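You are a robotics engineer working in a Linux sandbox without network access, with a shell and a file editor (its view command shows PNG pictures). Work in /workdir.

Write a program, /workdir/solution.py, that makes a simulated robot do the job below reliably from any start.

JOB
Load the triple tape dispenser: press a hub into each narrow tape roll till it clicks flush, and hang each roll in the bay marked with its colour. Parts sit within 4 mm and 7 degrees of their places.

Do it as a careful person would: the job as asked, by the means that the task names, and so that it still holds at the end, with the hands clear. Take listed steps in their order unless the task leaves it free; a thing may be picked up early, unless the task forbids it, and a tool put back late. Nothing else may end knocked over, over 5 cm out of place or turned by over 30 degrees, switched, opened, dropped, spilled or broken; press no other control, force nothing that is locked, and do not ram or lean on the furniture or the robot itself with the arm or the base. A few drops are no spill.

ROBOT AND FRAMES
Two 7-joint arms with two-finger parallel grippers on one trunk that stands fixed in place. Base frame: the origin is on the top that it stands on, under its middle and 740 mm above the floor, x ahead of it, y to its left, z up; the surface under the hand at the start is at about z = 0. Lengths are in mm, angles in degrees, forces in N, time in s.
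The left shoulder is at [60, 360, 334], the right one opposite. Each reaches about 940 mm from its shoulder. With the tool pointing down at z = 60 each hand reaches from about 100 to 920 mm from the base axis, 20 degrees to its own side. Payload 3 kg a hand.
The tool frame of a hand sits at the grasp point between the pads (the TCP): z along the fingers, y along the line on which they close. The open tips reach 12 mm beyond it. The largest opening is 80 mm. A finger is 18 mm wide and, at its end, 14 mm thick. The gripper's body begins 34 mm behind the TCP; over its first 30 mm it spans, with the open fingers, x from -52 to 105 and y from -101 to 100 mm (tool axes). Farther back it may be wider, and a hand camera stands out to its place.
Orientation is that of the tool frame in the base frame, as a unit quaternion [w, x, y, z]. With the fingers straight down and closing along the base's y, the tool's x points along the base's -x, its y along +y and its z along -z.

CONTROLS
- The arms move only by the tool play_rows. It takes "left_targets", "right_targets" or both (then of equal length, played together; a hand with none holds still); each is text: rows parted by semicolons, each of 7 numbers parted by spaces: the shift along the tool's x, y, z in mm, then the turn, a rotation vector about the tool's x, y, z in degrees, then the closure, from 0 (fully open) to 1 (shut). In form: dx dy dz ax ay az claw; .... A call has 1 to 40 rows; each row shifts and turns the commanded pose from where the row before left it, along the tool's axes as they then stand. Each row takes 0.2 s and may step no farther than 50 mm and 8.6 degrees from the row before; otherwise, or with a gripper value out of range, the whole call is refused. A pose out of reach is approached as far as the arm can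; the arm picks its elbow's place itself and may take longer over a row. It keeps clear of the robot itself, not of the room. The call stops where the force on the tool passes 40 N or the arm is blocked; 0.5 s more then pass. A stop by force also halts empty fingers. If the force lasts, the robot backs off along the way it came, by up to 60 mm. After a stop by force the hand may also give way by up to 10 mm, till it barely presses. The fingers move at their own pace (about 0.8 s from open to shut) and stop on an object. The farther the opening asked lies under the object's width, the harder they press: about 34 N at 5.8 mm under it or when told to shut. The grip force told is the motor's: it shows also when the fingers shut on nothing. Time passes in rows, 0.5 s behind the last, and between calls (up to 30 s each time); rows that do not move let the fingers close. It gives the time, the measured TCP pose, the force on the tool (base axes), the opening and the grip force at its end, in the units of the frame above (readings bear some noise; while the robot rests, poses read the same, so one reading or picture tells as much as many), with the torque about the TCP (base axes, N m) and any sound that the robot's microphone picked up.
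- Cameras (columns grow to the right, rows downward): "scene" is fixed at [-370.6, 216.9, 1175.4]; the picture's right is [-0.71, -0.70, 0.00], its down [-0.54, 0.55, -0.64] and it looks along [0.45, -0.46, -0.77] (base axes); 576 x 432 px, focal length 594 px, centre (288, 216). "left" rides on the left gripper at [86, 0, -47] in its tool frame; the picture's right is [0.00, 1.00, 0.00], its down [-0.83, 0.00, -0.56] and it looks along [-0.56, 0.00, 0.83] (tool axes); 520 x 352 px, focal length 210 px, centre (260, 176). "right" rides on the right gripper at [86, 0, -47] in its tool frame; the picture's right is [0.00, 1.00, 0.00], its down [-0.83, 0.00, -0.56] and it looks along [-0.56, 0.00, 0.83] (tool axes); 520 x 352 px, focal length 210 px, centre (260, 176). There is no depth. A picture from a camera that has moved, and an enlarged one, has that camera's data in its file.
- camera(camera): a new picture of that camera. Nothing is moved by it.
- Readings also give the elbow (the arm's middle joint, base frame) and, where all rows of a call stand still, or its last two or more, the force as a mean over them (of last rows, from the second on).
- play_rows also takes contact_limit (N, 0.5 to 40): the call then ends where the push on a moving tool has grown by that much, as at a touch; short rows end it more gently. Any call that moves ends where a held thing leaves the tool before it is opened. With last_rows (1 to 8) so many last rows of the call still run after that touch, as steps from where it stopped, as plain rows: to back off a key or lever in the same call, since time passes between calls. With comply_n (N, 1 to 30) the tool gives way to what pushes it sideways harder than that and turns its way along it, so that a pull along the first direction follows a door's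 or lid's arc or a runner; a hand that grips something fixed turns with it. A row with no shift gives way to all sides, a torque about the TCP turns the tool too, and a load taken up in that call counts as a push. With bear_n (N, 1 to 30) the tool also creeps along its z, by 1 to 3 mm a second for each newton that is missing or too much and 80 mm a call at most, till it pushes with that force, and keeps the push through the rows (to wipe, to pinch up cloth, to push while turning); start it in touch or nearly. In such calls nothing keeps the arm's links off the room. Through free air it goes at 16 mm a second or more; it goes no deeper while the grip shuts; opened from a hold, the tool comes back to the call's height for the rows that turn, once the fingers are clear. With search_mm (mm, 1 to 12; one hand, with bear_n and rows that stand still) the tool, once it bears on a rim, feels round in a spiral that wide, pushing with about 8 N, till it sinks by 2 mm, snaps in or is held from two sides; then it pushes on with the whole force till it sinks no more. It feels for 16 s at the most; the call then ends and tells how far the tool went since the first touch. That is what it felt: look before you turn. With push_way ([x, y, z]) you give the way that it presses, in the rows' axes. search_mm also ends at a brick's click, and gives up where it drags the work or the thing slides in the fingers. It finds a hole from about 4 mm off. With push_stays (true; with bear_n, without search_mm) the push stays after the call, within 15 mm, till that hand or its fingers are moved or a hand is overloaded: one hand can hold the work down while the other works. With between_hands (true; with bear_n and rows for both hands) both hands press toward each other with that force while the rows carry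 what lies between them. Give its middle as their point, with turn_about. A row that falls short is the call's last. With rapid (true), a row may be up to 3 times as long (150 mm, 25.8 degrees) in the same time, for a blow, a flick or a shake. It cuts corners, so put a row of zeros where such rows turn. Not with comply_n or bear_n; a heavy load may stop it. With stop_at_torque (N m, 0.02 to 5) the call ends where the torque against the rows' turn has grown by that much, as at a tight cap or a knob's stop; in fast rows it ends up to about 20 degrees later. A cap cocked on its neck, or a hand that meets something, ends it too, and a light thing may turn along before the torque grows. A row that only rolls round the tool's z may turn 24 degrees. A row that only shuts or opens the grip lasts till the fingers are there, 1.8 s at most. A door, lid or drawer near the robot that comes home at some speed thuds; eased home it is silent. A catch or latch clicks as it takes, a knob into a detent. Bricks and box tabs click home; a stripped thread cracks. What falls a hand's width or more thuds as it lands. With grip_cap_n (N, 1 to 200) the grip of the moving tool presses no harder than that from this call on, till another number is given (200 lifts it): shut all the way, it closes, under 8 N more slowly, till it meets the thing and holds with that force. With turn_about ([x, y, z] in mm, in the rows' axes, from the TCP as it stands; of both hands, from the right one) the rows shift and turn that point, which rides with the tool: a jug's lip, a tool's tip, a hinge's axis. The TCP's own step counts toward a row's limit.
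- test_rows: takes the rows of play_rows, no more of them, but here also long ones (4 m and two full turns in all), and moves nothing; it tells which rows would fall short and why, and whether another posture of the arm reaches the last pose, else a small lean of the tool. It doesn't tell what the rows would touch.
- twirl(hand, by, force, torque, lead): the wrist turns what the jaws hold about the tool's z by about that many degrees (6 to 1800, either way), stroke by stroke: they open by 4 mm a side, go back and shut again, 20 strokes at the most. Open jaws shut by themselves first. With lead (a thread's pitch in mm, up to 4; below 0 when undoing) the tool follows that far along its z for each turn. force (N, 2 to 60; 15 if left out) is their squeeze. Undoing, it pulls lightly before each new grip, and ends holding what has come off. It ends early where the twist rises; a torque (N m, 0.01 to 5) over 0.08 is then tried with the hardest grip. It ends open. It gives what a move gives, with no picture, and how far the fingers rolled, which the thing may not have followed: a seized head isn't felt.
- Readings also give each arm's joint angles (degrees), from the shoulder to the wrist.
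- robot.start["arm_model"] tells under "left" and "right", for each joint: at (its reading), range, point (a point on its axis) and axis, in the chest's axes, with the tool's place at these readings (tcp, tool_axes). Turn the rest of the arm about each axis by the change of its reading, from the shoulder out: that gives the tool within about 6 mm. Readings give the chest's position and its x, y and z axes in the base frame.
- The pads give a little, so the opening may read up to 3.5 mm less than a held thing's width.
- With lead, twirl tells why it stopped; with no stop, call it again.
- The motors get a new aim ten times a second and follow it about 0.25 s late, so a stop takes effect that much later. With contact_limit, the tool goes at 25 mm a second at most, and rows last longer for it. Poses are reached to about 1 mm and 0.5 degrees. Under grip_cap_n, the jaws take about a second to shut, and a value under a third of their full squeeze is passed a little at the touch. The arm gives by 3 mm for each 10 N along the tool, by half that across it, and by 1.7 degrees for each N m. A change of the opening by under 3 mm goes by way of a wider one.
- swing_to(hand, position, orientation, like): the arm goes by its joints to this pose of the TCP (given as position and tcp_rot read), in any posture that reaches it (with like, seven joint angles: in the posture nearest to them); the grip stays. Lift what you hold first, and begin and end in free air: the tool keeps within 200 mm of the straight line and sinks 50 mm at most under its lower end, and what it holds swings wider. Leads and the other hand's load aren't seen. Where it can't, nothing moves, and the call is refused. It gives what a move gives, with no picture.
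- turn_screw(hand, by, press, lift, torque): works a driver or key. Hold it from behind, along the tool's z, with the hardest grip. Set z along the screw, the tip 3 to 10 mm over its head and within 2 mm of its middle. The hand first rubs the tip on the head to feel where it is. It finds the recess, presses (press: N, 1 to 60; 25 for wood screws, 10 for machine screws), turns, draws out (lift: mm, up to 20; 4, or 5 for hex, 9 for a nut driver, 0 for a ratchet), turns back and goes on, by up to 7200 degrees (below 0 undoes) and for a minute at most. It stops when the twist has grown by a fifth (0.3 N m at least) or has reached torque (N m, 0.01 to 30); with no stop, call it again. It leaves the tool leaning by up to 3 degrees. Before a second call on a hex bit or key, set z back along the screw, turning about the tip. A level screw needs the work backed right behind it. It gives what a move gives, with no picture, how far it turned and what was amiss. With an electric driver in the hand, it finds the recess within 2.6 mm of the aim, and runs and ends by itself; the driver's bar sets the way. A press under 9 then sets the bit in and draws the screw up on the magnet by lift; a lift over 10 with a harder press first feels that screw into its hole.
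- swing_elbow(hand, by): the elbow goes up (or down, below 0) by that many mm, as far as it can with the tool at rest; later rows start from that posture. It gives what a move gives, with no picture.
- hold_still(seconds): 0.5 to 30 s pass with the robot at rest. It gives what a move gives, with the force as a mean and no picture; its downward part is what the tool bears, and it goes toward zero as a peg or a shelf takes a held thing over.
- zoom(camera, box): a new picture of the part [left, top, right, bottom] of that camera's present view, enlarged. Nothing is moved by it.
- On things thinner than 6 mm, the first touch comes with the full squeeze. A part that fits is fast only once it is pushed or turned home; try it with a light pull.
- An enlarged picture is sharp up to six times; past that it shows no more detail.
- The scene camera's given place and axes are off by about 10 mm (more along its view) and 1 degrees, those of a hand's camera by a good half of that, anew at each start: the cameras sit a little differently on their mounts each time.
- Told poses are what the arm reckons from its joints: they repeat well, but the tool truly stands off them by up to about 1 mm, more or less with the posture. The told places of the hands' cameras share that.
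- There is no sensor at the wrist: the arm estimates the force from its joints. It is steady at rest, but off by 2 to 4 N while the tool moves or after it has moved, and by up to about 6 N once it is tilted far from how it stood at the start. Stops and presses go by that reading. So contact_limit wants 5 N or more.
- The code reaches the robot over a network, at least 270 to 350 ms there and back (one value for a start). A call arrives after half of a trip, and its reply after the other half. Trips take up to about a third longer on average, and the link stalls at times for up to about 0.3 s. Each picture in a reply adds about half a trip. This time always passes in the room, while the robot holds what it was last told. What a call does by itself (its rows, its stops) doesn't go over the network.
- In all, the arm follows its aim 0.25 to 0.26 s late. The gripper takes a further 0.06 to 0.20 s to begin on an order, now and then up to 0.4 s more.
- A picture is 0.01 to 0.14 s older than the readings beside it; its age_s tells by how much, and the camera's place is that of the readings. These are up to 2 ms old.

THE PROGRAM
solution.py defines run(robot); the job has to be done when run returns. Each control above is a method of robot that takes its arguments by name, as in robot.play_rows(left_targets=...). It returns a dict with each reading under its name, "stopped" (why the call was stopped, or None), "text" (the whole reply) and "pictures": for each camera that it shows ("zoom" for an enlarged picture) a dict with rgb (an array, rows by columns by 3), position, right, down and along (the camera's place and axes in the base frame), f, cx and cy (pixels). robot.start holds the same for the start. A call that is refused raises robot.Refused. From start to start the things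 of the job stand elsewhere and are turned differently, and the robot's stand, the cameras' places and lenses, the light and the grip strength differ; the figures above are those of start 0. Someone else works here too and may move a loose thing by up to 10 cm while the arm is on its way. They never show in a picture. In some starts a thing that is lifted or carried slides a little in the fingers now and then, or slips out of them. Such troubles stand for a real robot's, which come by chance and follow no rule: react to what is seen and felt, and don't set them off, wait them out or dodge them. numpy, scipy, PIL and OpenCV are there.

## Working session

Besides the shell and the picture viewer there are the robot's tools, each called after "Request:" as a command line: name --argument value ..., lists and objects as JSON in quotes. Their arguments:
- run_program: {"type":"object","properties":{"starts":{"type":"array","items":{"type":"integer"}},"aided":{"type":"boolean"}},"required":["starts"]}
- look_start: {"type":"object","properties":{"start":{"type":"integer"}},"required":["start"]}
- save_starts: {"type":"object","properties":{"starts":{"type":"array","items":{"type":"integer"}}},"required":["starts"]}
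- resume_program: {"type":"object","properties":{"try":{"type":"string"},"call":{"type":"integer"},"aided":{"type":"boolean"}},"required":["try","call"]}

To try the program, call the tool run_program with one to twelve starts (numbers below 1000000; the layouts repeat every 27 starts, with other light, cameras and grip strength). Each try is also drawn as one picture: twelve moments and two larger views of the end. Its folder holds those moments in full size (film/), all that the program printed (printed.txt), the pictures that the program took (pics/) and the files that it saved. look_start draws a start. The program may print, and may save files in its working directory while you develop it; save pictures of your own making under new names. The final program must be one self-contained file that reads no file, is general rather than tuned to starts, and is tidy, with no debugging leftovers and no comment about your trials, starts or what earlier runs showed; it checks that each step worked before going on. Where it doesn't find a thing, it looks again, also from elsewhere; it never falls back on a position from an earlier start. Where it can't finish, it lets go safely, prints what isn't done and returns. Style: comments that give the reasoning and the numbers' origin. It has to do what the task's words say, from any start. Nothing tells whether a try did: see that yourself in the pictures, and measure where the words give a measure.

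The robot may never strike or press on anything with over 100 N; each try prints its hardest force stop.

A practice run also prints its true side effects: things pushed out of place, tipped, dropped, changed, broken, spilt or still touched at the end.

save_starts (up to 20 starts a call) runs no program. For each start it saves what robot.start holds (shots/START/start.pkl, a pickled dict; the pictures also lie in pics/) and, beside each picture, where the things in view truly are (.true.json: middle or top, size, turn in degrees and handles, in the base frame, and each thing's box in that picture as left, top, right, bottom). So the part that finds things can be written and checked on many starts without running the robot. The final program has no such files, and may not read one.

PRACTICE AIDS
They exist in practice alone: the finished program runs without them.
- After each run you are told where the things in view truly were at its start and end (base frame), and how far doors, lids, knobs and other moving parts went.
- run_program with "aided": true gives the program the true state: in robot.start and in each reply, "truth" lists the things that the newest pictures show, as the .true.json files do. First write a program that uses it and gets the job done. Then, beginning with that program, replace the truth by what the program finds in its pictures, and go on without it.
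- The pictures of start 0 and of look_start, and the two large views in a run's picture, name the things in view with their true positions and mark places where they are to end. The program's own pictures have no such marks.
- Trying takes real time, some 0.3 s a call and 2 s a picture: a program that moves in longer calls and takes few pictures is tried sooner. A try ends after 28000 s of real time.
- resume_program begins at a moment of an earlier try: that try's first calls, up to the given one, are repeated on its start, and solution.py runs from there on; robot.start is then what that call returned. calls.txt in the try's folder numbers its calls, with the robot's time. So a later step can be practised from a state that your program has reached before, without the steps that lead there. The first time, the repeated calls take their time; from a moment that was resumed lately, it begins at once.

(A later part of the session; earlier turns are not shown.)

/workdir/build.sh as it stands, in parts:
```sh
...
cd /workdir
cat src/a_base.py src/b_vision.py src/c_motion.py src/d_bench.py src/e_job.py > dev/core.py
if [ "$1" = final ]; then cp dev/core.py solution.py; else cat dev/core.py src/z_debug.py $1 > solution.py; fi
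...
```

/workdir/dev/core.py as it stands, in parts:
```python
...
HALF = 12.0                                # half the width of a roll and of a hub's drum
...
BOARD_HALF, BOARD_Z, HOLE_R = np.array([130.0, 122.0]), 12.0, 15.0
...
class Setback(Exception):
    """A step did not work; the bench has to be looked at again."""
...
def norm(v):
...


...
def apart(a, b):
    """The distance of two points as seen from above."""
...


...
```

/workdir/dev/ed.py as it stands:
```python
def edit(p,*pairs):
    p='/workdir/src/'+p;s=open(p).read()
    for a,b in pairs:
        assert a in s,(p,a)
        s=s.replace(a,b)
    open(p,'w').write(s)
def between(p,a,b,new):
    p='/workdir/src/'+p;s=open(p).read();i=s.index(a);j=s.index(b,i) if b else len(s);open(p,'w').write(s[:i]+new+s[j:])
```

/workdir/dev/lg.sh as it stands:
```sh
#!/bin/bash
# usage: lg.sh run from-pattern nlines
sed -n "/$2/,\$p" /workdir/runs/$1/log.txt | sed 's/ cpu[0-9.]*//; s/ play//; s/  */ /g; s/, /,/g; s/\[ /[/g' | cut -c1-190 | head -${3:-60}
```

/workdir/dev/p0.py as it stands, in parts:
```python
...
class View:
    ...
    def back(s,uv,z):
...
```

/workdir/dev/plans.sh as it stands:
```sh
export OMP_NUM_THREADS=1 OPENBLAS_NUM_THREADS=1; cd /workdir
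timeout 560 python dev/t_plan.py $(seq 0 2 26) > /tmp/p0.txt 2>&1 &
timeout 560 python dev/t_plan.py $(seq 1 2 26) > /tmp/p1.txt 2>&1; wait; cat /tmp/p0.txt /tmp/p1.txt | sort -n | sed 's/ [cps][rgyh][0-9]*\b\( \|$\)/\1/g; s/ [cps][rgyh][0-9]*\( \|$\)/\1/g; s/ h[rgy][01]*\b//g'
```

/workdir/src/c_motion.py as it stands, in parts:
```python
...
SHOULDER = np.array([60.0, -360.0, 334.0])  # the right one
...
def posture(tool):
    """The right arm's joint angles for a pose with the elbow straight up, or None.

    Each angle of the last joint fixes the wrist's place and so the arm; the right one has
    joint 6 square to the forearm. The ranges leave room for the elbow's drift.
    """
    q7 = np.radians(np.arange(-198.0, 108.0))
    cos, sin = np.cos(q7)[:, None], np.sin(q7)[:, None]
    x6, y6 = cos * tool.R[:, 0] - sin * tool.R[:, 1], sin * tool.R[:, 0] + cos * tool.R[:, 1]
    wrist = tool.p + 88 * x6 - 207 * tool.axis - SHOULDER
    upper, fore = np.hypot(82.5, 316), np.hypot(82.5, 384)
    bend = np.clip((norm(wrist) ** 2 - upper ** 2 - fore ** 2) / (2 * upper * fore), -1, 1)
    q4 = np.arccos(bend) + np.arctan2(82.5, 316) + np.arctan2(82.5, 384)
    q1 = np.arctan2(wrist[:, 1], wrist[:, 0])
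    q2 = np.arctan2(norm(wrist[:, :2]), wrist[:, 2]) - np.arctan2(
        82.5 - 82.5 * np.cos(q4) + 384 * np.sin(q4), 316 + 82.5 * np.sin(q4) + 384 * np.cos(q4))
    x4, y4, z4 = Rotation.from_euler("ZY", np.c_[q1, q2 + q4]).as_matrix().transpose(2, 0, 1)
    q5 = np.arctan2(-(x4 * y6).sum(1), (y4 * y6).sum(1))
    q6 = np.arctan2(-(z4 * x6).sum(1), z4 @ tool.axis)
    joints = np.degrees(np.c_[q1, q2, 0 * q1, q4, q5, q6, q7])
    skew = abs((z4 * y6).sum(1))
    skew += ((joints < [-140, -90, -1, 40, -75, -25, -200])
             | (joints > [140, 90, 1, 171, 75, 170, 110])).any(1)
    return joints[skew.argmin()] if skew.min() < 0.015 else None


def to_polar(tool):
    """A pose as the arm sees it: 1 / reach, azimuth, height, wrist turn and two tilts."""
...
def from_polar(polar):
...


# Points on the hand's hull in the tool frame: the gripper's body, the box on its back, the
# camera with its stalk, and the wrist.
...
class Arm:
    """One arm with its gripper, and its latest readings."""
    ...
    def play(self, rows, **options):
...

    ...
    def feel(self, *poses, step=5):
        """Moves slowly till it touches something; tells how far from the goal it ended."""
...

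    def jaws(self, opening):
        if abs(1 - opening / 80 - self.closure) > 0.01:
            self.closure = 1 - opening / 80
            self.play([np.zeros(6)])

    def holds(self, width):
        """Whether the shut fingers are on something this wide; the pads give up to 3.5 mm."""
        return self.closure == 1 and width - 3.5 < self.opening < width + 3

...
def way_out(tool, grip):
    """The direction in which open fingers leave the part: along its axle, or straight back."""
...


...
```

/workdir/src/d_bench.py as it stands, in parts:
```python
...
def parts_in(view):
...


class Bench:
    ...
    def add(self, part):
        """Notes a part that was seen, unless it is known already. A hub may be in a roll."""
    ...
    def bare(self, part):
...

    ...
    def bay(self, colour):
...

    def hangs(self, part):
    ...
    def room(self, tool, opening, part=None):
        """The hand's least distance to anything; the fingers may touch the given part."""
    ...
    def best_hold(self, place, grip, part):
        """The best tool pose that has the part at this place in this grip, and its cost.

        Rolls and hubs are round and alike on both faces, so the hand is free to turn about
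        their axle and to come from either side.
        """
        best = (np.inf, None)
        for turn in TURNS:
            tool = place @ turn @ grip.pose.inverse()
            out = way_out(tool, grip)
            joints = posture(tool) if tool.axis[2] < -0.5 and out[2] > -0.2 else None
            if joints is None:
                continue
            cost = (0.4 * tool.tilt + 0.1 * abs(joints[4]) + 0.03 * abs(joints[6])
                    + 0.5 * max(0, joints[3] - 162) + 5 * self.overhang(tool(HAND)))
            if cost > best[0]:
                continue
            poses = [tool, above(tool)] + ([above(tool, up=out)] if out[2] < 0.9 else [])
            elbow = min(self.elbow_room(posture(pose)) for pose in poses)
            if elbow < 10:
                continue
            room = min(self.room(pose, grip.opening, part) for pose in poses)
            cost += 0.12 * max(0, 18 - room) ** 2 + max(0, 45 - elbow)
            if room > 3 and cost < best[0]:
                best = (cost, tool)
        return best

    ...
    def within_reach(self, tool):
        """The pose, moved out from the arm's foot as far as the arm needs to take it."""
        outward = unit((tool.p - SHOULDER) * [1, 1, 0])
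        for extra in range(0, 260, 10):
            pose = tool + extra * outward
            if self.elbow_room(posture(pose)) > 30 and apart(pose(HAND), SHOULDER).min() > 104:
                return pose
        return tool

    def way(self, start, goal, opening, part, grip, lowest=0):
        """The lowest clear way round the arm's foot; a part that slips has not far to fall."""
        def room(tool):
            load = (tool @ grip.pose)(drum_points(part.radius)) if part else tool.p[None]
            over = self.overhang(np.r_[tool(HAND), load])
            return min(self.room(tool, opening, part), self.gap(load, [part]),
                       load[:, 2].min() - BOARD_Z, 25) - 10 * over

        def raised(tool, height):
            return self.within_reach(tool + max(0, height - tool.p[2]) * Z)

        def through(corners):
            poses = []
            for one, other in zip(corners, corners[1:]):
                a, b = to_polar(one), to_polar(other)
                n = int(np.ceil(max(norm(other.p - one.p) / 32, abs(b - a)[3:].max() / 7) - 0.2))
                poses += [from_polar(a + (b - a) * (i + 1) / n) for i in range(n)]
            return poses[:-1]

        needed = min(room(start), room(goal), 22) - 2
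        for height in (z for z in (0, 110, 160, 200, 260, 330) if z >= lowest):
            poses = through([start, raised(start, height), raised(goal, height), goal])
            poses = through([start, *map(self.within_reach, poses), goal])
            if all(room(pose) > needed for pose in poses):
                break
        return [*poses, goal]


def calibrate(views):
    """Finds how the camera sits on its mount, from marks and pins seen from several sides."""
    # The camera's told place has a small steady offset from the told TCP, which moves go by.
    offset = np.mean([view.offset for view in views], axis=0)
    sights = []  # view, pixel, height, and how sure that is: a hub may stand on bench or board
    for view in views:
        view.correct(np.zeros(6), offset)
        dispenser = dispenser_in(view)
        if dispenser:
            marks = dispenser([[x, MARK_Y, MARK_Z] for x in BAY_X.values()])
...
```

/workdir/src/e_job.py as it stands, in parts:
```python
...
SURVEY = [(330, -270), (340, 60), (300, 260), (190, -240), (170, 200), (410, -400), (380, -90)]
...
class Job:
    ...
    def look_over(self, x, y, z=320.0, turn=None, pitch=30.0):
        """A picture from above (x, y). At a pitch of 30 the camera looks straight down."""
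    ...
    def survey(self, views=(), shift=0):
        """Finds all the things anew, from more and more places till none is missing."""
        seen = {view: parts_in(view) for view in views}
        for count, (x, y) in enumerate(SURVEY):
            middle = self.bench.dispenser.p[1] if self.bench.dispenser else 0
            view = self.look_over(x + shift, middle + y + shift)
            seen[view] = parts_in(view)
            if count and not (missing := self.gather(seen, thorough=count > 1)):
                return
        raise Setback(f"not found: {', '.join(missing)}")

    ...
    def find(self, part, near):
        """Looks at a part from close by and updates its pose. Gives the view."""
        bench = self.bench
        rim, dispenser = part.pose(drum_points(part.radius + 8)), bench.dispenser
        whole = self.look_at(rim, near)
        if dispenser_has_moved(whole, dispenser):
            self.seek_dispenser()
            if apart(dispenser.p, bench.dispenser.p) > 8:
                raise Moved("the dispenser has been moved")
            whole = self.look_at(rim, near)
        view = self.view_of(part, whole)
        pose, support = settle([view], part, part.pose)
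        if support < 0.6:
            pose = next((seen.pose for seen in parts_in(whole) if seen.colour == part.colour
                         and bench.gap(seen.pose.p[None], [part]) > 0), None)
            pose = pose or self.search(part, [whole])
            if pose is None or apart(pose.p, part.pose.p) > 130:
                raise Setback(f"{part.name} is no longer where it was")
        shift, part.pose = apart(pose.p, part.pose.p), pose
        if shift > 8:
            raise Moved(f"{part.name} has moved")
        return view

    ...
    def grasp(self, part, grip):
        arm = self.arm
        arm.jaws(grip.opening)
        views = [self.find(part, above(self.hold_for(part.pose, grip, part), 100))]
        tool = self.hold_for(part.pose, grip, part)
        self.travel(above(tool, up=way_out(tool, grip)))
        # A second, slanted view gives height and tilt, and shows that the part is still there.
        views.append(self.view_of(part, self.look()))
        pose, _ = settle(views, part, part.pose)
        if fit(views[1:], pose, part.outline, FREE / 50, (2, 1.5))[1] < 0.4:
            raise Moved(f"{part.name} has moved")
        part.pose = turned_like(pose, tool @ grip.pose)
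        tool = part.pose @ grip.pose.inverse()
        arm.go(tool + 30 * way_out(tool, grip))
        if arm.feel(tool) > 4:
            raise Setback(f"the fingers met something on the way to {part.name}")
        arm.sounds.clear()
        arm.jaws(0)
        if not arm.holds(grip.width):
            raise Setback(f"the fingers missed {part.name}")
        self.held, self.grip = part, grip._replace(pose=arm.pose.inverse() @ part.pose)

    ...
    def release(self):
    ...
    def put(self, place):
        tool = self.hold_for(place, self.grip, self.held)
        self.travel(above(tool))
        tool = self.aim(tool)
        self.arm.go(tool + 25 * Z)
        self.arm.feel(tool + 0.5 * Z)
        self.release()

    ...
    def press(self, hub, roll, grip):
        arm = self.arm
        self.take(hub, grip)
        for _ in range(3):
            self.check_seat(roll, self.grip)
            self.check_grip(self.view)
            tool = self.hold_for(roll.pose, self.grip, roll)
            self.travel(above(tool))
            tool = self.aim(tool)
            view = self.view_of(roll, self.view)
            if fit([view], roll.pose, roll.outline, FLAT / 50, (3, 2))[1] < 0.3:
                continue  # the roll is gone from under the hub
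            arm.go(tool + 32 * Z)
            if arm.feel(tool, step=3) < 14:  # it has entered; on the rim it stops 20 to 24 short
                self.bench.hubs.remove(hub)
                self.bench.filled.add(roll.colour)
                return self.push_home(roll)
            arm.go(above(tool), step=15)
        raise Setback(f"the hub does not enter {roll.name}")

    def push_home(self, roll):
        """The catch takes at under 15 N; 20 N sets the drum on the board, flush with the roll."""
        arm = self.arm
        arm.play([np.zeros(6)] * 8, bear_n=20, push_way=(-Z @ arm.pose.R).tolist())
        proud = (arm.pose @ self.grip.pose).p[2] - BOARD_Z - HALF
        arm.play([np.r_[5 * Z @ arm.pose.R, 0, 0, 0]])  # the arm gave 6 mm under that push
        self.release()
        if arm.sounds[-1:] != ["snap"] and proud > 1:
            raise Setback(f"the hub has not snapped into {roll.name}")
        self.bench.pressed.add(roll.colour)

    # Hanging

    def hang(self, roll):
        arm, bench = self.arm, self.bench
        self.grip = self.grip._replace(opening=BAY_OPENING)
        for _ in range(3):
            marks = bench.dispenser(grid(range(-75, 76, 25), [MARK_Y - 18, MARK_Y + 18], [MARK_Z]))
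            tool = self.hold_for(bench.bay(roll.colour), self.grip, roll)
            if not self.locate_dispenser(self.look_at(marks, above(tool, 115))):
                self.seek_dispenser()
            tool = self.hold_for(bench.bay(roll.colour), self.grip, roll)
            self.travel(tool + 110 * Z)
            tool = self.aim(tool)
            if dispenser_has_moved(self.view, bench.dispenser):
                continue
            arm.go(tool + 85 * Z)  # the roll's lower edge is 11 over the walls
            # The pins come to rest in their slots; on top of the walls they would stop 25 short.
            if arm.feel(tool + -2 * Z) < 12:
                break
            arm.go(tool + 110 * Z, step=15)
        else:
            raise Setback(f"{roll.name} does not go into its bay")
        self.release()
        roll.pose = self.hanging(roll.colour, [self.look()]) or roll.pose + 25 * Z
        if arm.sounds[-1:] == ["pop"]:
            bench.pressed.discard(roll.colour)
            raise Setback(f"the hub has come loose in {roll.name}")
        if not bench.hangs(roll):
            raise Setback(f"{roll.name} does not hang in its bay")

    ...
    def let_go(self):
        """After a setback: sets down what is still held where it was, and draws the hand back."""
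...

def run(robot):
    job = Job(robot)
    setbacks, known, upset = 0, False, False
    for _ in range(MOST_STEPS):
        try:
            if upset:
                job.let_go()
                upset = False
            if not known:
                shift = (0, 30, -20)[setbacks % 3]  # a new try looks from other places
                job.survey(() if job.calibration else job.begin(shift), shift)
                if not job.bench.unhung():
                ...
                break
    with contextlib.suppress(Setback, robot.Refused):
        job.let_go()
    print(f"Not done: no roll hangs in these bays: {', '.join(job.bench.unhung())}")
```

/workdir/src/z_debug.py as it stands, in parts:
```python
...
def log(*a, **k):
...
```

```bash
cd /workdir/dev && python - <<'EOF'
from ed import *
edit('c_motion.py',('[-140, -90, -1, 40, -75, -25, -200]','[-140, -90, -1, 40, -95, -25, -200]'),('[140, 90, 1, 171, 75, 170, 110]','[140, 90, 1, 171, 95, 170, 110]'))
edit('d_bench.py',('''            if joints is None:
                continue
            cost = (0.4''','''            if joints is None or abs(joints[4]) > 70:
                continue
            cost = (0.4'''),
('''        for extra in range(0, 260, 10):
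            pose = tool + extra * outward''','''        for extra in np.arange(0, 540 - apart(tool.p, SHOULDER), 10):
            pose = tool + extra * outward'''))
between('d_bench.py','        def raised(tool, height)','def calibrate','''        needed = min(room(start), room(goal), 22) - 2
        best = (-np.inf, None)
        heights = [z for z in (0, 110, 160, 200, 260, 330) if z >= lowest]
        for height, straighten in itertools.product(heights, (False, True)):
            ends = [self.within_reach(end + max(0, height - end.p[2]) * Z) for end in (start, goal)]
            if straighten:  # a leaning hand sweeps wide as it turns
                ends[1:1] = [from_polar(to_polar(end) * [1, 1, 1, 1, 0, 0]) for end in ends]
            poses = map(self.within_reach, through([start, *ends, goal])[:-1])
            poses = through([start, *poses, goal])
            least = min(map(room, poses))
            if least > needed:
                return poses
            if least - height / 100 > best[0]:
                best = (least - height / 100, poses)
        return best[1]


''')
edit('c_motion.py',('''# Points on the hand's hull''','''def through(corners):
    """Poses a row apart that lead from the first corner through the others."""
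    poses = []
    for one, other in zip(corners, corners[1:]):
        a, b = to_polar(one), to_polar(other)
        n = int(np.ceil(max(norm(other.p - one.p) / 32, abs(b - a)[3:].max() / 7) - 0.2))
        poses += [from_polar(a + (b - a) * (i + 1) / n) for i in range(n)]
    return [*poses[:-1], corners[-1]]


# Points on the hand's hull'''))
EOF
cd .. && ./build.sh; bash dev/plans.sh | cut -c1-70; grep -h push_home runs/021_*/log.txt | grep play | awk '{print}' | sed 's/.*cpu[0-9.]* //; s/q \[[^]]*\]//' | cut -c1-110 | awk 'NR%2==1' | head -40; grep -h -c "feel.*snap" runs/021_*/log.txt | xargs
```

```text
1668 solution.py
0 19s sw8 dev5 gap20@3w elbow99 lim0 ph30
1 18s sw10 dev7 gap20@7w elbow99 lim0 ph0
2 18s sw9 dev6 gap10@10w elbow36 lim0 ph20
3 20s sw10 dev6 gap8@11w elbow22 lim0 ph0
4 19s sw10 dev4 gap18@9w elbow99 lim0 ph0
5 18s sw6 dev5 gap19@4w elbow23 lim0 ph30
6 16s sw10 dev6 gap11@3 elbow34 lim0 ph30
7 17s sw6 dev5 gap16@11w elbow99 lim1 ph0
8 20s sw6 dev5 gap17@7w elbow16 lim4 ph0 sr45(39,36)
9 20s sw13 dev7 gap16@8w elbow99 lim0 ph10
10 19s sw12 dev7 gap15@7w elbow99 lim0 ph0
11 18s sw6 dev6 gap7@4w elbow99 lim4 ph0
12 17s sw14 dev8 gap23@1w elbow99 lim0 ph20
13 20s sw15 dev6 gap18@5w elbow65 lim2 ph0 Ah33
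14 18s sw12 dev6 gap20@3w elbow90 lim0 ph0 sr45(43,30)
15 19s sw10 dev4 gap14@8w elbow99 lim0 ph10
16 18s sw12 dev5 gap20@8w elbow99 lim0 ph0
17 19s sw15 dev6 gap16@9w elbow99 lim7 ph0
18 19s sw7 dev6 gap14@5w elbow22 lim0 ph0
19 18s sw5 dev4 gap9@6w elbow43 lim0 ph20
20 19s sw8 dev5 gap22@1w elbow16 lim0 ph30
21 19s sw10 dev4 gap19@3 elbow99 lim0 ph20
22 18s sw15 dev6 gap20@7s elbow99 lim0 ph10
23 incomplete ['the yellow roll'] False
24 17s sw9 dev6 gap22@10w elbow99 lim6 ph0
25 18s sw10 dev6 gap10@10w elbow22 lim0 ph30
26 18s sw10 dev5 gap12@11w elbow27 lim6 ph0
[403.2, -464.8, 48.0] F [-6, 3, 19] op 8.9  
[276.8, -529.1, 42.4] F [-5, 4, 22] op 9.2  ['heard: snap']
[285.5, -388.2, 46.7] F [-4, 0, 16] op 8.9  
[420.2, -233.7, 38.6] F [-3, -2, 20] op 9.2  
[309.3, -320.8, 42.0] F [-5, -4, 18] op 9.2  ['heard: snap', 'stops so far: 1, the hardest at 40 N']
[288.2, -182.9, 39.7] F [-5, -6, 20] op 9.2  ['heard: snap', 'stops so far: 1, the hardest at 40 N']
[354.7, -239.5, 41.9] F [-5, -1, 18] op 9.0  ['head pan, tilt: [-13.2, 68.8]', 'heard: snap']
[238.9, -318.0, 44.5] F [-4, 1, 21] op 8.7  ['head pan, tilt: [-13.2, 68.8]']
[230.0, -177.4, 42.8] F [-5, -4, 17] op 9.0  ['head pan, tilt: [-13.2, 68.8]']
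[346.0, -600.4, 40.8] F [-4, 3, 19] op 9.4  
[227.8, -674.9, 40.8] F [-3, 5, 19] op 9.0  ['heard: snap']
[223.3, -533.9, 43.3] F [-5, 4, 20] op 9.4  ['heard: snap']
[381.5, -234.6, 40.6] F [-5, -1, 19] op 9.0  
[250.9, -286.7, 43.3] F [-4, -2, 20] op 9.0  ['heard: snap']
[268.4, -148.9, 40.8] F [-3, -4, 19] op 9.0  ['heard: snap']
[347.0, -230.2, 39.9] F [-3, 0, 19] op 9.3  ['heard: snap']
[272.9, -348.7, 41.0] F [-3, -2, 19] op 9.3  ['heard: snap']
[206.3, -223.3, 42.4] F [-3, -3, 20] op 9.1  ['heard: snap']
[433.6, -210.4, 38.6] F [-5, -1, 22] op 9.4  ['heard: snap']
[313.1, -281.5, 42.3] F [-4, -1, 18] op 9.4  
[310.4, -141.0, 38.6] F [-2, -1, 19] op 9.4  
[257.7, -584.7, 41.7] F [-6, 4, 20] op 9.0  ['heard: snap']
[139.1, -660.7, 41.2] F [-2, 6, 21] op 9.0  ['heard: snap']
[133.6, -517.8, 44.8] F [-2, 2, 19] op 8.8  
[411.3, -572.5, 40.9] F [-5, 2, 19] op 9.2  
[284.4, -634.8, 40.9] F [-4, -1, 20] op 9.0  ['heard: snap']
[293.6, -494.1, 42.8] F [-3, 0, 18] op 9.2  
[360.5, -604.5, 41.7] F [-6, 3, 20] op 9.1  ['heard: snap']
[238.7, -677.6, 40.4] F [-2, 6, 18] op 9.1  ['heard: snap']
[235.2, -536.1, 42.5] F [0, 4, 18] op 8.9  ['heard: snap']
[406.0, -361.2, 40.9] F [-8, -1, 20] op 8.8  ['heard: snap']
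[284.1, -434.2, 44.2] F [-4, -1, 18] op 9.0  
[283.6, -292.4, 43.2] F [-4, -6, 17] op 9.0  
[388.1, -462.6, 41.2] F [-5, 2, 19] op 8.9  ['heard: snap']
[257.6, -517.8, 42.4] F [-4, 0, 20] op 9.0  ['heard: snap']
[278.0, -379.2, 48.7] F [-4, -1, 20] op 8.8  
2 1 2 1 1 0 2 1 2 0 2 1
```

```bash
cd /workdir; for d in runs/021_*; do echo $(basename $d) $(grep -o "heard: [a-z, ]*" $d/log.txt | sed 's/heard: //' | xargs); done; dev/lg.sh 021_start29 '^   77 ' 16 | cut -c1-170; dev/lg.sh 021_start40 '^> push_home yellow' 1;  grep -B14 -A3 "^> push_home yellow" runs/021_start40/log.txt | sed 's/ cpu[0-9.]*//; s/  */ /g' | cut -c1-170
```

```text
021_start1 snap snap snap
021_start29 snap snap snap
021_start30 snap snap snap
021_start31 snap snap snap
021_start32 snap snap snap
021_start33 snap snap snap
021_start35 snap snap snap
021_start36 snap snap snap
021_start37 snap snap snap
021_start38 snap snap snap
021_start39 snap snap snap
021_start40 snap snap snap
 77 go r t148.7 [419.6,-235.0,90.4] F [0,0,0] op 9.2 q [31,4,-11,159,2,17,-1] 
 78 camera
 TRUE tape hub [419.0,-235.0,74.0] 27.0 1
> check_grip V
 fit check_grip 1 hub_outline [P[419.3 -234.8 75.3]t5.6,0.69]
< check_grip = None grip P[0.4 0.4 16.4]t5.9
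 fit press 1 outline [P[417.8 -234.1 24. ]t0.0,0.88]
 79 go r t150.2 [419.9,-234.7,73.2] F [1,-1,0] op 9.2 q [34,9,-14,155,7,22,-6] 
 80 feel r t153.1 [419.6,-234.2,40.8] F [-1,-2,2] op 9.2 q [33,16,-11,154,11,17,-8] ['heard: snap']
> push_home red[417.8 -234.7 24. ]t0.0
 81 push_home r t155.5 [420.2,-233.7,38.6] F [-3,-2,20] op 9.2 q [32,16,-11,154,11,17,-9] 
 82 push_home r t156.7 [420.2,-233.7,38.6] F [-1,0,-2] op 9.2 q [33,16,-11,154,11,17,-8] ['stops so far: 1,the hardest at 40 N','stopped in row 1 (right hand): the force 
 83 jaws r t158.1 [420.3,-233.7,38.7] F [-1,0,-1] op 28.4 q [33,16,-11,154,11,17,-8] ['stops so far: 1,the hardest at 40 N']
 84 go r t159.4 [422.0,-233.8,88.9] F [0,-1,-1] op 28.4 q [35,6,-15,155,4,25,-3] ['stops so far: 1,the hardest at 40 N']
< push_home red[417.8 -234.7 24. ]t0.0 = None grip None
< press hub[418.2 -234. 22.4]t0.5 red[417.8 -234.7 24. ]t0.0 = None grip None
> push_home yellow[275.8 -379. 24. ]t0.0
 fit find 1 outline [P[ 275.8 -379. 24. ]t0.0,0.98]
 fit check_seat 1 hole_outline [P[ 275.7 -378.4 12. ]t0.0,0.84]
> check_grip V
 fit check_grip 1 hub_outline [P[ 382. -398.6 162.4]t1.7,0.90]
< check_grip = None grip P[-10.8 -0.1 20.1]t30.6
 141 go play r t267.6 [283.4, -381.7, 94.4] F [0, -1, 0] op 8.4 q [-9, -5, 0, 167, 7, 49, 6] 
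 142 camera
 TRUE tape hub [281.0, -381.0, 70.0] 53.0 2
> check_grip V
 fit check_grip 1 hub_outline [P[ 283. -382.3 71.3]t0.0,0.86]
< check_grip = None grip P[-11.1 -0.1 20.4]t31.3
 fit press 1 outline [P[ 276.3 -379.3 24. ]t0.0,0.84]
 143 go play r t269.3 [277.2, -378.6, 79.2] F [0, 0, -1] op 8.8 q [-8, -2, 0, 167, 8, 46, 5] 
 144 feel play r t272.4 [277.9, -379.2, 48.8] F [-1, 0, 4] op 8.8 q [-8, 6, 1, 166, 9, 39, 4] ['heard: snap']
> push_home yellow[ 275.8 -379. 24. ]t0.0
 145 push_home play r t275.0 [278.0, -379.2, 48.7] F [-4, -1, 20] op 8.8 q [-8, 6, 1, 166, 9, 39, 4] 
 146 push_home play r t276.1 [277.8, -378.7, 48.7] F [0, 1, -2] op 8.8 q [-8, 6, 1, 166, 9, 39, 4] 
 147 jaws play r t277.3 [277.6, -378.6, 48.6] F [-1, 1, -1] op 27.8 q [-8, 6, 1, 166, 9, 39, 4] 
```

```bash
cd /workdir/dev && python - <<'EOF'
from ed import *
between('e_job.py','    def push_home','    # Hanging','''    def push_home(self, roll):
        """Presses the hub down till it snaps; the board stops its drum flush with the roll."""
        arm = self.arm
        for force in (14, 25):
            arm.play([np.zeros(6)] * 8, bear_n=force, push_way=(-Z @ arm.pose.R).tolist())
            proud = (arm.pose @ self.grip.pose).p[2] - BOARD_Z - HALF
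            arm.play([np.r_[force / 4 * Z @ arm.pose.R, 0, 0, 0]])  # the arm gave 0.3 mm per N
            if arm.sounds[-1:] == ["snap"]:
                break
        self.release()
        # A hub that fell into the roll may have snapped before; it is then home, and silent.
        if arm.sounds[-1:] != ["snap"] and proud > 1:
            raise Setback(f"the hub has not snapped into {roll.name}")
        self.bench.pressed.add(roll.colour)

''')
edit('e_job.py',('''        arm.go(tool + 30 * way_out(tool, grip))
        if arm.feel(tool) > 4:''','''        if arm.feel(tool + 30 * way_out(tool, grip), tool) > 4:'''),
('''        self.arm.go(tool + 25 * Z)
        self.arm.feel(tool + 0.5 * Z)
''','''        if self.arm.feel(tool + 25 * Z, tool) > 16:  # at a spare spot, a board may lie under it
            raise Setback(f"something is in the way of {self.held.name}")
'''),
('''            arm.go(tool + 32 * Z)
            if arm.feel(tool, step=3) < 14:  # it has entered; on the rim it stops 20 to 24 short''',
'''            if arm.feel(tool + 32 * Z, tool, step=3) < 14:  # on the rim it stops 20 to 24 short'''),
('''            arm.go(tool + 85 * Z)  # the roll's lower edge is 11 over the walls
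            # The pins come to rest in their slots; on top of the walls they would stop 25 short.
            if arm.feel(tool + -2 * Z) < 12:''','''            # At 85 up, the roll is 11 over the walls. On top of these its pins would stop 25 short.
            if arm.feel(tool + 85 * Z, tool + -2 * Z) < 12:'''),
('''        for count, (x, y) in enumerate(SURVEY):
            middle = self.bench.dispenser.p[1] if self.bench.dispenser else 0
''','''        if self.bench.pressed:  # the bays show best from straight above
            view = self.look_over(*self.bench.bay("green").p[:2] + shift)
            seen[view] = parts_in(view)
        for count, (x, y) in enumerate(SURVEY):
            middle = self.bench.dispenser.p[1] if self.bench.dispenser else 0
'''),
('''        if shift > 8:
''','''        if shift > 8 or bench.hangs(part):
'''),
('''    with contextlib.suppress(Setback, robot.Refused):
        job.let_go()
''','''    for way_to_let_go in (job.let_go, job.set_down_here):
        with contextlib.suppress(Setback, robot.Refused):
            way_to_let_go()
'''),
('''

def run(robot):''','''
    def set_down_here(self):
        """The last resort for a part that cannot be taken back."""
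        if self.held and self.arm.holds(self.grip.width):
            self.arm.feel(self.arm.pose + (15 - self.arm.pose.p[2]) * Z)
            self.release()


def run(robot):'''))
edit('c_motion.py',('''            self.play([np.zeros(6)])
''','''            self.play([np.zeros(6)])
            if self.stopped:  # a stop halts the fingers too
                self.play([np.zeros(6)])
'''))
edit('d_bench.py',('''        best = (-np.inf, None)
        heights =''','''        if apart(start.p, goal.p) > 170:  # rise first, in case something is moved into the way
            lowest = max(lowest, goal.p[2] - 60)
        best = (-np.inf, None)
        heights ='''))
EOF
cat > drop.py <<'EOF'

# ---- practice only: opens the fingers on the way now and then, to exercise the recovery
import zlib
MOST_SETBACKS=14
_go=Arm.go;_ti=Job.__init__;DROPS=[]
def _init(self,robot):
    _ti(self,robot);self.arm.job=self;self.rng=np.random.default_rng(zlib.crc32(robot.start['pictures']['scene']['rgb'].tobytes()))
    self.which=set(self.rng.choice(range(1,14),4,replace=False).tolist());self.n=0;self.left_rows=None
Job.__init__=_init
_take=Job.take
def take(self,part,grip):
    self.left_rows=None;_take(self,part,grip);self.n+=1
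    if self.n in self.which:self.left_rows=int(self.rng.integers(1,3 if self.bench.bare(part) else 20))
Job.take=take
def go(self,*poses,**k):
    j=getattr(self,'job',None)
    if j and j.held and j.left_rows is not None:
        if j.left_rows<=len(poses):
            n=j.left_rows;j.left_rows=None;_go(self,*poses[:n],**k);log('PRINT DROP',j.held.name,(self.pose@j.grip.pose).p,round((self.pose@j.grip.pose).tilt))
            self.jaws(j.grip.width+14);self.jaws(0);raise Setback('practice drop')
        j.left_rows-=len(poses)
    _go(self,*poses,**k)
Arm.go=go
EOF
cd .. && ./build.sh dev/drop.py
```

```text
1706 solution.py
```

Request:
run_program --starts '[41,42,44,45,46,47,50,62]' --aided true

```text
start 41: the program ran to its end; ended at 627 s after 302 calls; force stops 0; side effects: none; picture: runs/022_start41/film.png
truly, at the start (base frame, mm): triple tape dispenser middle [304.0, -56.0, 46.0], turned -93.0 degrees; narrow red tape roll middle [372.0, -223.0, 24.0], turned 101.0 degrees; narrow green tape roll middle [258.0, -390.0, 24.0], turned -142.0 degrees; narrow yellow tape roll middle [219.0, -232.0, 21.0], turned -91.0 degrees; tape hub middle [202.0, 208.0, 24.0], turned 92.0 degrees; tape hub middle [298.0, 157.0, 24.0], turned 92.0 degrees; tape hub middle [206.0, 100.0, 24.0], turned 92.0 degrees; tape loading leaflet middle [614.0, -70.0, 133.0], turned -90.0 degrees; tape roll board middle [364.0, -316.0, 6.0], turned -85.0 degrees
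truly, at the end (base frame, mm): triple tape dispenser middle [304.0, -56.0, 46.0], turned -93.0 degrees; narrow red tape roll middle [341.0, -9.0, 70.0], turned -4.0 degrees; narrow green tape roll middle [339.0, -59.0, 70.0], turned -3.0 degrees; narrow yellow tape roll middle [336.0, -108.0, 70.0], turned -3.0 degrees; tape hub middle [341.0, -9.0, 70.0], turned -4.0 degrees; tape hub middle [336.0, -108.0, 70.0], turned 177.0 degrees; tape hub middle [339.0, -59.0, 70.0], turned -3.0 degrees; tape loading leaflet middle [614.0, -70.0, 133.0], turned -90.0 degrees; hub board middle [251.0, 155.0, 6.0], turned -88.0 degrees; steel roller middle [300.0, 313.0, 23.0], turned 90.0 degrees
Setback: practice drop
Setback: practice drop
Setback: practice drop
Setback: the red roll does not hang in its bay

start 42: the program ran to its end; ended at 696 s after 341 calls; force stops 0; side effects: none; picture: runs/022_start42/film.png
truly, at the start (base frame, mm): triple tape dispenser middle [359.0, -373.0, 46.0], turned -99.0 degrees; narrow red tape roll middle [355.0, -672.0, 24.0], turned 6.0 degrees; narrow green tape roll middle [145.0, -720.0, 23.0], turned -91.0 degrees; narrow yellow tape roll middle [205.0, -560.0, 24.0], turned -39.0 degrees; tape hub middle [213.0, -99.0, 24.0], turned 91.0 degrees; tape hub middle [308.0, -152.0, 24.0], turned 91.0 degrees; tape hub middle [214.0, -207.0, 24.0], turned 91.0 degrees; steel roller middle [300.0, 13.0, 23.0], turned 90.0 degrees; steel roller middle [300.0, 75.0, 23.0], turned 90.0 degrees; roller board middle [300.0, 75.0, 7.0], turned -90.0 degrees; rubber roller middle [300.0, 137.0, 23.0], turned 90.0 degrees; hub board middle [261.0, -153.0, 6.0], turned -89.0 degrees; thumb nut middle [450.0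, 245.0, 8.0], turned 90.0 degrees; tape roll board middle [270.0, -645.0, 6.0], turned -107.0 degrees; tape loading leaflet middle [587.0, -372.0, 133.0], turned -90.0 degrees
truly, at the end (base frame, mm): triple tape dispenser middle [359.0, -373.0, 46.0], turned -99.0 degrees; narrow red tape roll middle [401.0, -328.0, 70.0], turned 171.0 degrees; narrow green tape roll middle [393.0, -377.0, 70.0], turned 172.0 degrees; narrow yellow tape roll middle [385.0, -427.0, 70.0], turned -8.0 degrees; tape hub middle [393.0, -377.0, 70.0], turned -8.0 degrees; tape hub middle [401.0, -328.0, 70.0], turned 171.0 degrees; tape hub middle [385.0, -427.0, 70.0], turned -8.0 degrees; tape loading leaflet middle [587.0, -372.0, 133.0], turned -90.0 degrees; hub board middle [261.0, -153.0, 6.0], turned -89.0 degrees; steel roller middle [300.0, 13.0, 23.0], turned 90.0 degrees
Setback: practice drop
Setback: the right hand did not get there (stopped in row 5 (right hand): the held thing left the tool; the commanded pose is now the measured one)
Setback: practice drop
Setback: practice drop
Setback: the right hand did not get there (stopped in row 1 (right hand): the held thing left the tool; the commanded pose is now the measured one)
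Setback: the red roll has slipped out of the hand

start 44: the program ran to its end; ended at 644 s after 311 calls; force stops 0; side effects: none; picture: runs/022_start44/film.png
truly, at the start (base frame, mm): triple tape dispenser middle [333.0, -275.0, 46.0], turned -88.0 degrees; narrow red tape roll middle [366.0, -448.0, 24.0], turned 92.0 degrees; narrow green tape roll middle [224.0, -695.0, 19.0], turned -49.0 degrees; narrow yellow tape roll middle [136.0, -540.0, 19.0], turned -166.0 degrees; tape hub middle [341.0, 6.0, 24.0], turned 75.0 degrees; tape hub middle [419.0, -70.0, 24.0], turned 75.0 degrees; tape hub middle [71.0, -174.0, 21.0], turned 60.0 degrees; tape loading leaflet middle [612.0, -234.0, 133.0], turned -89.0 degrees; tape roll board middle [290.0, -527.0, 6.0], turned -87.0 degrees; hub board middle [373.0, -58.0, 6.0], turned -105.0 degrees; steel roller middle [300.0, 113.0, 23.0], turned 90.0 degrees; steel roller middle [300.0, 175.0, 23.0], turned 90.0 degrees
truly, at the end (base frame, mm): triple tape dispenser middle [333.0, -275.0, 46.0], turned -88.0 degrees; narrow red tape roll middle [366.0, -224.0, 70.0], turned -177.0 degrees; narrow green tape roll middle [368.0, -274.0, 70.0], turned 2.0 degrees; narrow yellow tape roll middle [369.0, -324.0, 70.0], turned 2.0 degrees; tape hub middle [368.0, -274.0, 70.0], turned 2.0 degrees; tape hub middle [366.0, -224.0, 70.0], turned -177.0 degrees; tape hub middle [369.0, -324.0, 70.0], turned -178.0 degrees; tape loading leaflet middle [612.0, -234.0, 133.0], turned -89.0 degrees; hub board middle [373.0, -58.0, 6.0], turned -105.0 degrees; steel roller middle [300.0, 113.0, 23.0], turned 90.0 degrees
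Setback: practice drop
Setback: practice drop
Setback: practice drop
Setback: practice drop

start 45: the program ran to its end; ended at 824 s after 374 calls; force stops 0; side effects: none; picture: runs/022_start45/film.png
truly, at the start (base frame, mm): triple tape dispenser middle [208.0, 34.0, 46.0], turned 94.0 degrees; narrow red tape roll middle [384.0, -231.0, 24.0], turned 84.0 degrees; narrow green tape roll middle [350.0, -405.0, 22.0], turned 5.0 degrees; narrow yellow tape roll middle [205.0, -195.0, 23.0], turned 47.0 degrees; tape hub middle [201.0, 313.0, 24.0], turned 98.0 degrees; tape hub middle [419.0, 70.0, 21.0], turned 70.0 degrees; tape hub middle [216.0, 206.0, 24.0], turned 98.0 degrees; tape loading leaflet middle [615.0, 28.0, 133.0], turned -90.0 degrees; steel roller middle [300.0, 413.0, 23.0], turned 90.0 degrees; hub board middle [255.0, 266.0, 6.0], turned -82.0 degrees; steel roller middle [300.0, 475.0, 23.0], turned 90.0 degrees; roller board middle [300.0, 475.0, 7.0], turned -90.0 degrees; rubber roller middle [300.0, 537.0, 23.0], turned 90.0 degrees
truly, at the end (base frame, mm): triple tape dispenser middle [208.0, 34.0, 46.0], turned 94.0 degrees; narrow red tape roll middle [176.0, -19.0, 70.0], turned -176.0 degrees; narrow green tape roll middle [173.0, 31.0, 70.0], turned -176.0 degrees; narrow yellow tape roll middle [170.0, 82.0, 70.0], turned 4.0 degrees; tape hub middle [170.0, 82.0, 70.0], turned 4.0 degrees; tape hub middle [176.0, -19.0, 70.0], turned -176.0 degrees; tape hub middle [173.0, 31.0, 70.0], turned 4.0 degrees; tape loading leaflet middle [615.0, 28.0, 133.0], turned -90.0 degrees; hub board middle [255.0, 266.0, 6.0], turned -82.0 degrees; steel roller middle [300.0, 413.0, 23.0], turned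 90.0 degrees
Setback: practice drop
Setback: a hub has moved
Setback: practice drop
Setback: there is no room for the hand with a hub
Setback: there is no room for the hand with a hub
Setback: practice drop

start 46: the program ran to its end; ended at 612 s after 299 calls; force stops 0; side effects: none; picture: runs/022_start46/film.png
truly, at the start (base frame, mm): triple tape dispenser middle [345.0, 78.0, 46.0], turned 89.0 degrees; narrow red tape roll middle [431.0, -201.0, 24.0], turned -5.0 degrees; narrow green tape roll middle [184.0, -243.0, 21.0], turned 43.0 degrees; narrow yellow tape roll middle [271.0, -87.0, 24.0], turned -171.0 degrees; tape hub middle [288.0, 332.0, 24.0], turned 95.0 degrees; tape hub middle [387.0, 287.0, 24.0], turned 95.0 degrees; tape hub middle [298.0, 225.0, 24.0], turned 95.0 degrees; tape loading leaflet middle [609.0, 94.0, 133.0], turned -94.0 degrees; steel roller middle [300.0, 463.0, 23.0], turned 90.0 degrees; hub board middle [340.0, 283.0, 6.0], turned -85.0 degrees; steel roller middle [300.0, 525.0, 23.0], turned 90.0 degrees; roller board middle [300.0, 525.0, 7.0], turned -90.0 degrees; rubber roller middle [300.0, 587.0, 23.0], turned 90.0 degrees; thumb nut middle [450.0, 695.0, 8.0], turned 90.0 degrees; tape roll board middle [331.0, -158.0, 6.0], turned -91.0 degrees
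truly, at the end (base frame, mm): triple tape dispenser middle [345.0, 78.0, 46.0], turned 89.0 degrees; narrow red tape roll middle [310.0, 29.0, 70.0], turned -1.0 degrees; narrow green tape roll middle [311.0, 80.0, 70.0], turned 179.0 degrees; narrow yellow tape roll middle [312.0, 130.0, 70.0], turned -1.0 degrees; tape hub middle [312.0, 130.0, 70.0], turned 179.0 degrees; tape hub middle [310.0, 29.0, 70.0], turned -1.0 degrees; tape hub middle [311.0, 80.0, 70.0], turned -1.0 degrees; tape loading leaflet middle [609.0, 94.0, 133.0], turned -94.0 degrees; hub board middle [340.0, 283.0, 6.0], turned -85.0 degrees; tape roll board middle [331.0, -158.0, 6.0], turned -91.0 degrees
Setback: practice drop
Setback: the right hand did not get there (stopped in row 13 (right hand): the held thing left the tool; the commanded pose is now the measured one)
Setback: practice drop
Setback: practice drop

start 47: the program ran to its end; ended at 819 s after 393 calls; force stops 0; side effects: none; picture: runs/022_start47/film.png
truly, at the start (base frame, mm): triple tape dispenser middle [328.0, 49.0, 46.0], turned -89.0 degrees; narrow red tape roll middle [365.0, -188.0, 24.0], turned 98.0 degrees; narrow green tape roll middle [247.0, -367.0, 20.0], turned -41.0 degrees; narrow yellow tape roll middle [149.0, -131.0, 21.0], turned -65.0 degrees; tape hub middle [308.0, 315.0, 24.0], turned 84.0 degrees; tape hub middle [396.0, 251.0, 24.0], turned 84.0 degrees; tape hub middle [296.0, 208.0, 24.0], turned 84.0 degrees; tape loading leaflet middle [593.0, 74.0, 133.0], turned -92.0 degrees; hub board middle [349.0, 256.0, 6.0], turned -96.0 degrees; steel roller middle [300.0, 413.0, 23.0], turned 90.0 degrees; thumb nut middle [450.0, 645.0, 8.0], turned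 90.0 degrees; tape roll board middle [304.0, -197.0, 6.0], turned -82.0 degrees
truly, at the end (base frame, mm): triple tape dispenser middle [328.0, 49.0, 46.0], turned -89.0 degrees; narrow red tape roll middle [362.0, 100.0, 70.0], turned -179.0 degrees; narrow green tape roll middle [363.0, 51.0, 70.0], turned 1.0 degrees; narrow yellow tape roll middle [363.0, -2.0, 70.0], turned 0.0 degrees; tape hub middle [363.0, -2.0, 70.0], turned 180.0 degrees; tape hub middle [362.0, 100.0, 70.0], turned -179.0 degrees; tape hub middle [363.0, 51.0, 70.0], turned -179.0 degrees; tape loading leaflet middle [593.0, 74.0, 133.0], turned -92.0 degrees; hub board middle [349.0, 256.0, 6.0], turned -96.0 degrees; tape roll board middle [304.0, -197.0, 6.0], turned -82.0 degrees; steel roller middle [300.0, 413.0, 23.0], turned 90.0 degrees
Setback: practice drop
Setback: the yellow roll does not lie over a hole
Setback: the right hand did not get there (stopped in row 8 (right hand): the held thing left the tool; the commanded pose is now the measured one)
Setback: the yellow roll does not lie over a hole
Setback: practice drop
Setback: practice drop
Setback: the right hand did not get there (stopped in row 5 (right hand): the held thing left the tool; the commanded pose is now the measured one)
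Setback: the right hand did not get there (stopped in row 1 (right hand): the held thing left the tool; the commanded pose is now the measured one)

start 50: the program ran to its end; ended at 617 s after 305 calls; force stops 0; side effects: none; picture: runs/022_start50/film.png
truly, at the start (base frame, mm): triple tape dispenser middle [296.0, -351.0, 46.0], turned -91.0 degrees; narrow red tape roll middle [347.0, -647.0, 24.0], turned -101.0 degrees; narrow green tape roll middle [158.0, -725.0, 22.0], turned 71.0 degrees; narrow yellow tape roll middle [122.0, -529.0, 23.0], turned 105.0 degrees; tape hub middle [218.0, -74.0, 24.0], turned 91.0 degrees; tape hub middle [313.0, -126.0, 24.0], turned 91.0 degrees; tape hub middle [220.0, -182.0, 24.0], turned 91.0 degrees; tape loading leaflet middle [546.0, -262.0, 133.0], turned -85.0 degrees; steel roller middle [300.0, 13.0, 23.0], turned 90.0 degrees; hub board middle [266.0, -127.0, 6.0], turned -89.0 degrees; steel roller middle [300.0, 75.0, 23.0], turned 90.0 degrees; roller board middle [300.0, 75.0, 7.0], turned -90.0 degrees; rubber roller middle [300.0, 137.0, 23.0], turned 90.0 degrees; tape roll board middle [245.0, -587.0, 6.0], turned -93.0 degrees; thumb nut middle [450.0, 245.0, 8.0], turned 90.0 degrees
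truly, at the end (base frame, mm): triple tape dispenser middle [296.0, -351.0, 46.0], turned -91.0 degrees; narrow red tape roll middle [332.0, -301.0, 70.0], turned -1.0 degrees; narrow green tape roll middle [331.0, -352.0, 70.0], turned 179.0 degrees; narrow yellow tape roll middle [331.0, -402.0, 70.0], turned 179.0 degrees; tape hub middle [331.0, -352.0, 70.0], turned -1.0 degrees; tape hub middle [332.0, -301.0, 70.0], turned 179.0 degrees; tape hub middle [331.0, -402.0, 70.0], turned 179.0 degrees; tape loading leaflet middle [548.0, -261.0, 133.0], turned -85.0 degrees; hub board middle [266.0, -127.0, 6.0], turned -89.0 degrees; steel roller middle [300.0, 13.0, 23.0], turned 90.0 degrees; tape roll board middle [245.0, -587.0, 6.0], turned -93.0 degrees
Setback: practice drop
Setback: practice drop
Setback: practice drop

start 62: the program ran to its end; ended at 678 s after 322 calls; force stops 0; side effects: none; picture: runs/022_start62/film.png
truly, at the start (base frame, mm): triple tape dispenser middle [333.0, 42.0, 46.0], turned 90.0 degrees; narrow red tape roll middle [415.0, -176.0, 24.0], turned 44.0 degrees; narrow green tape roll middle [239.0, -316.0, 21.0], turned -3.0 degrees; narrow yellow tape roll middle [237.0, -140.0, 22.0], turned 143.0 degrees; tape hub middle [276.0, 306.0, 24.0], turned 94.0 degrees; tape hub middle [374.0, 259.0, 24.0], turned 94.0 degrees; tape hub middle [284.0, 198.0, 24.0], turned 94.0 degrees; tape loading leaflet middle [613.0, -68.0, 133.0], turned -89.0 degrees; tape roll board middle [372.0, -213.0, 6.0], turned -90.0 degrees; hub board middle [327.0, 256.0, 6.0], turned -86.0 degrees
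truly, at the end (base frame, mm): triple tape dispenser middle [333.0, 42.0, 46.0], turned 90.0 degrees; narrow red tape roll middle [297.0, -7.0, 70.0], turned 0.0 degrees; narrow green tape roll middle [297.0, 43.0, 70.0], turned 0.0 degrees; narrow yellow tape roll middle [298.0, 93.0, 70.0], turned 180.0 degrees; tape hub middle [298.0, 93.0, 70.0], turned 0.0 degrees; tape hub middle [297.0, -7.0, 70.0], turned 0.0 degrees; tape hub middle [297.0, 43.0, 70.0], turned 180.0 degrees; hub board middle [327.0, 256.0, 6.0], turned -86.0 degrees; tape loading leaflet middle [613.0, -68.0, 133.0], turned -89.0 degrees; steel roller middle [300.0, 413.0, 23.0], turned 90.0 degrees
Setback: the right hand did not get there (stopped in row 1 (right hand): the held thing left the tool; the commanded pose is now the measured one)
Setback: practice drop
Setback: practice drop
Setback: practice drop
```

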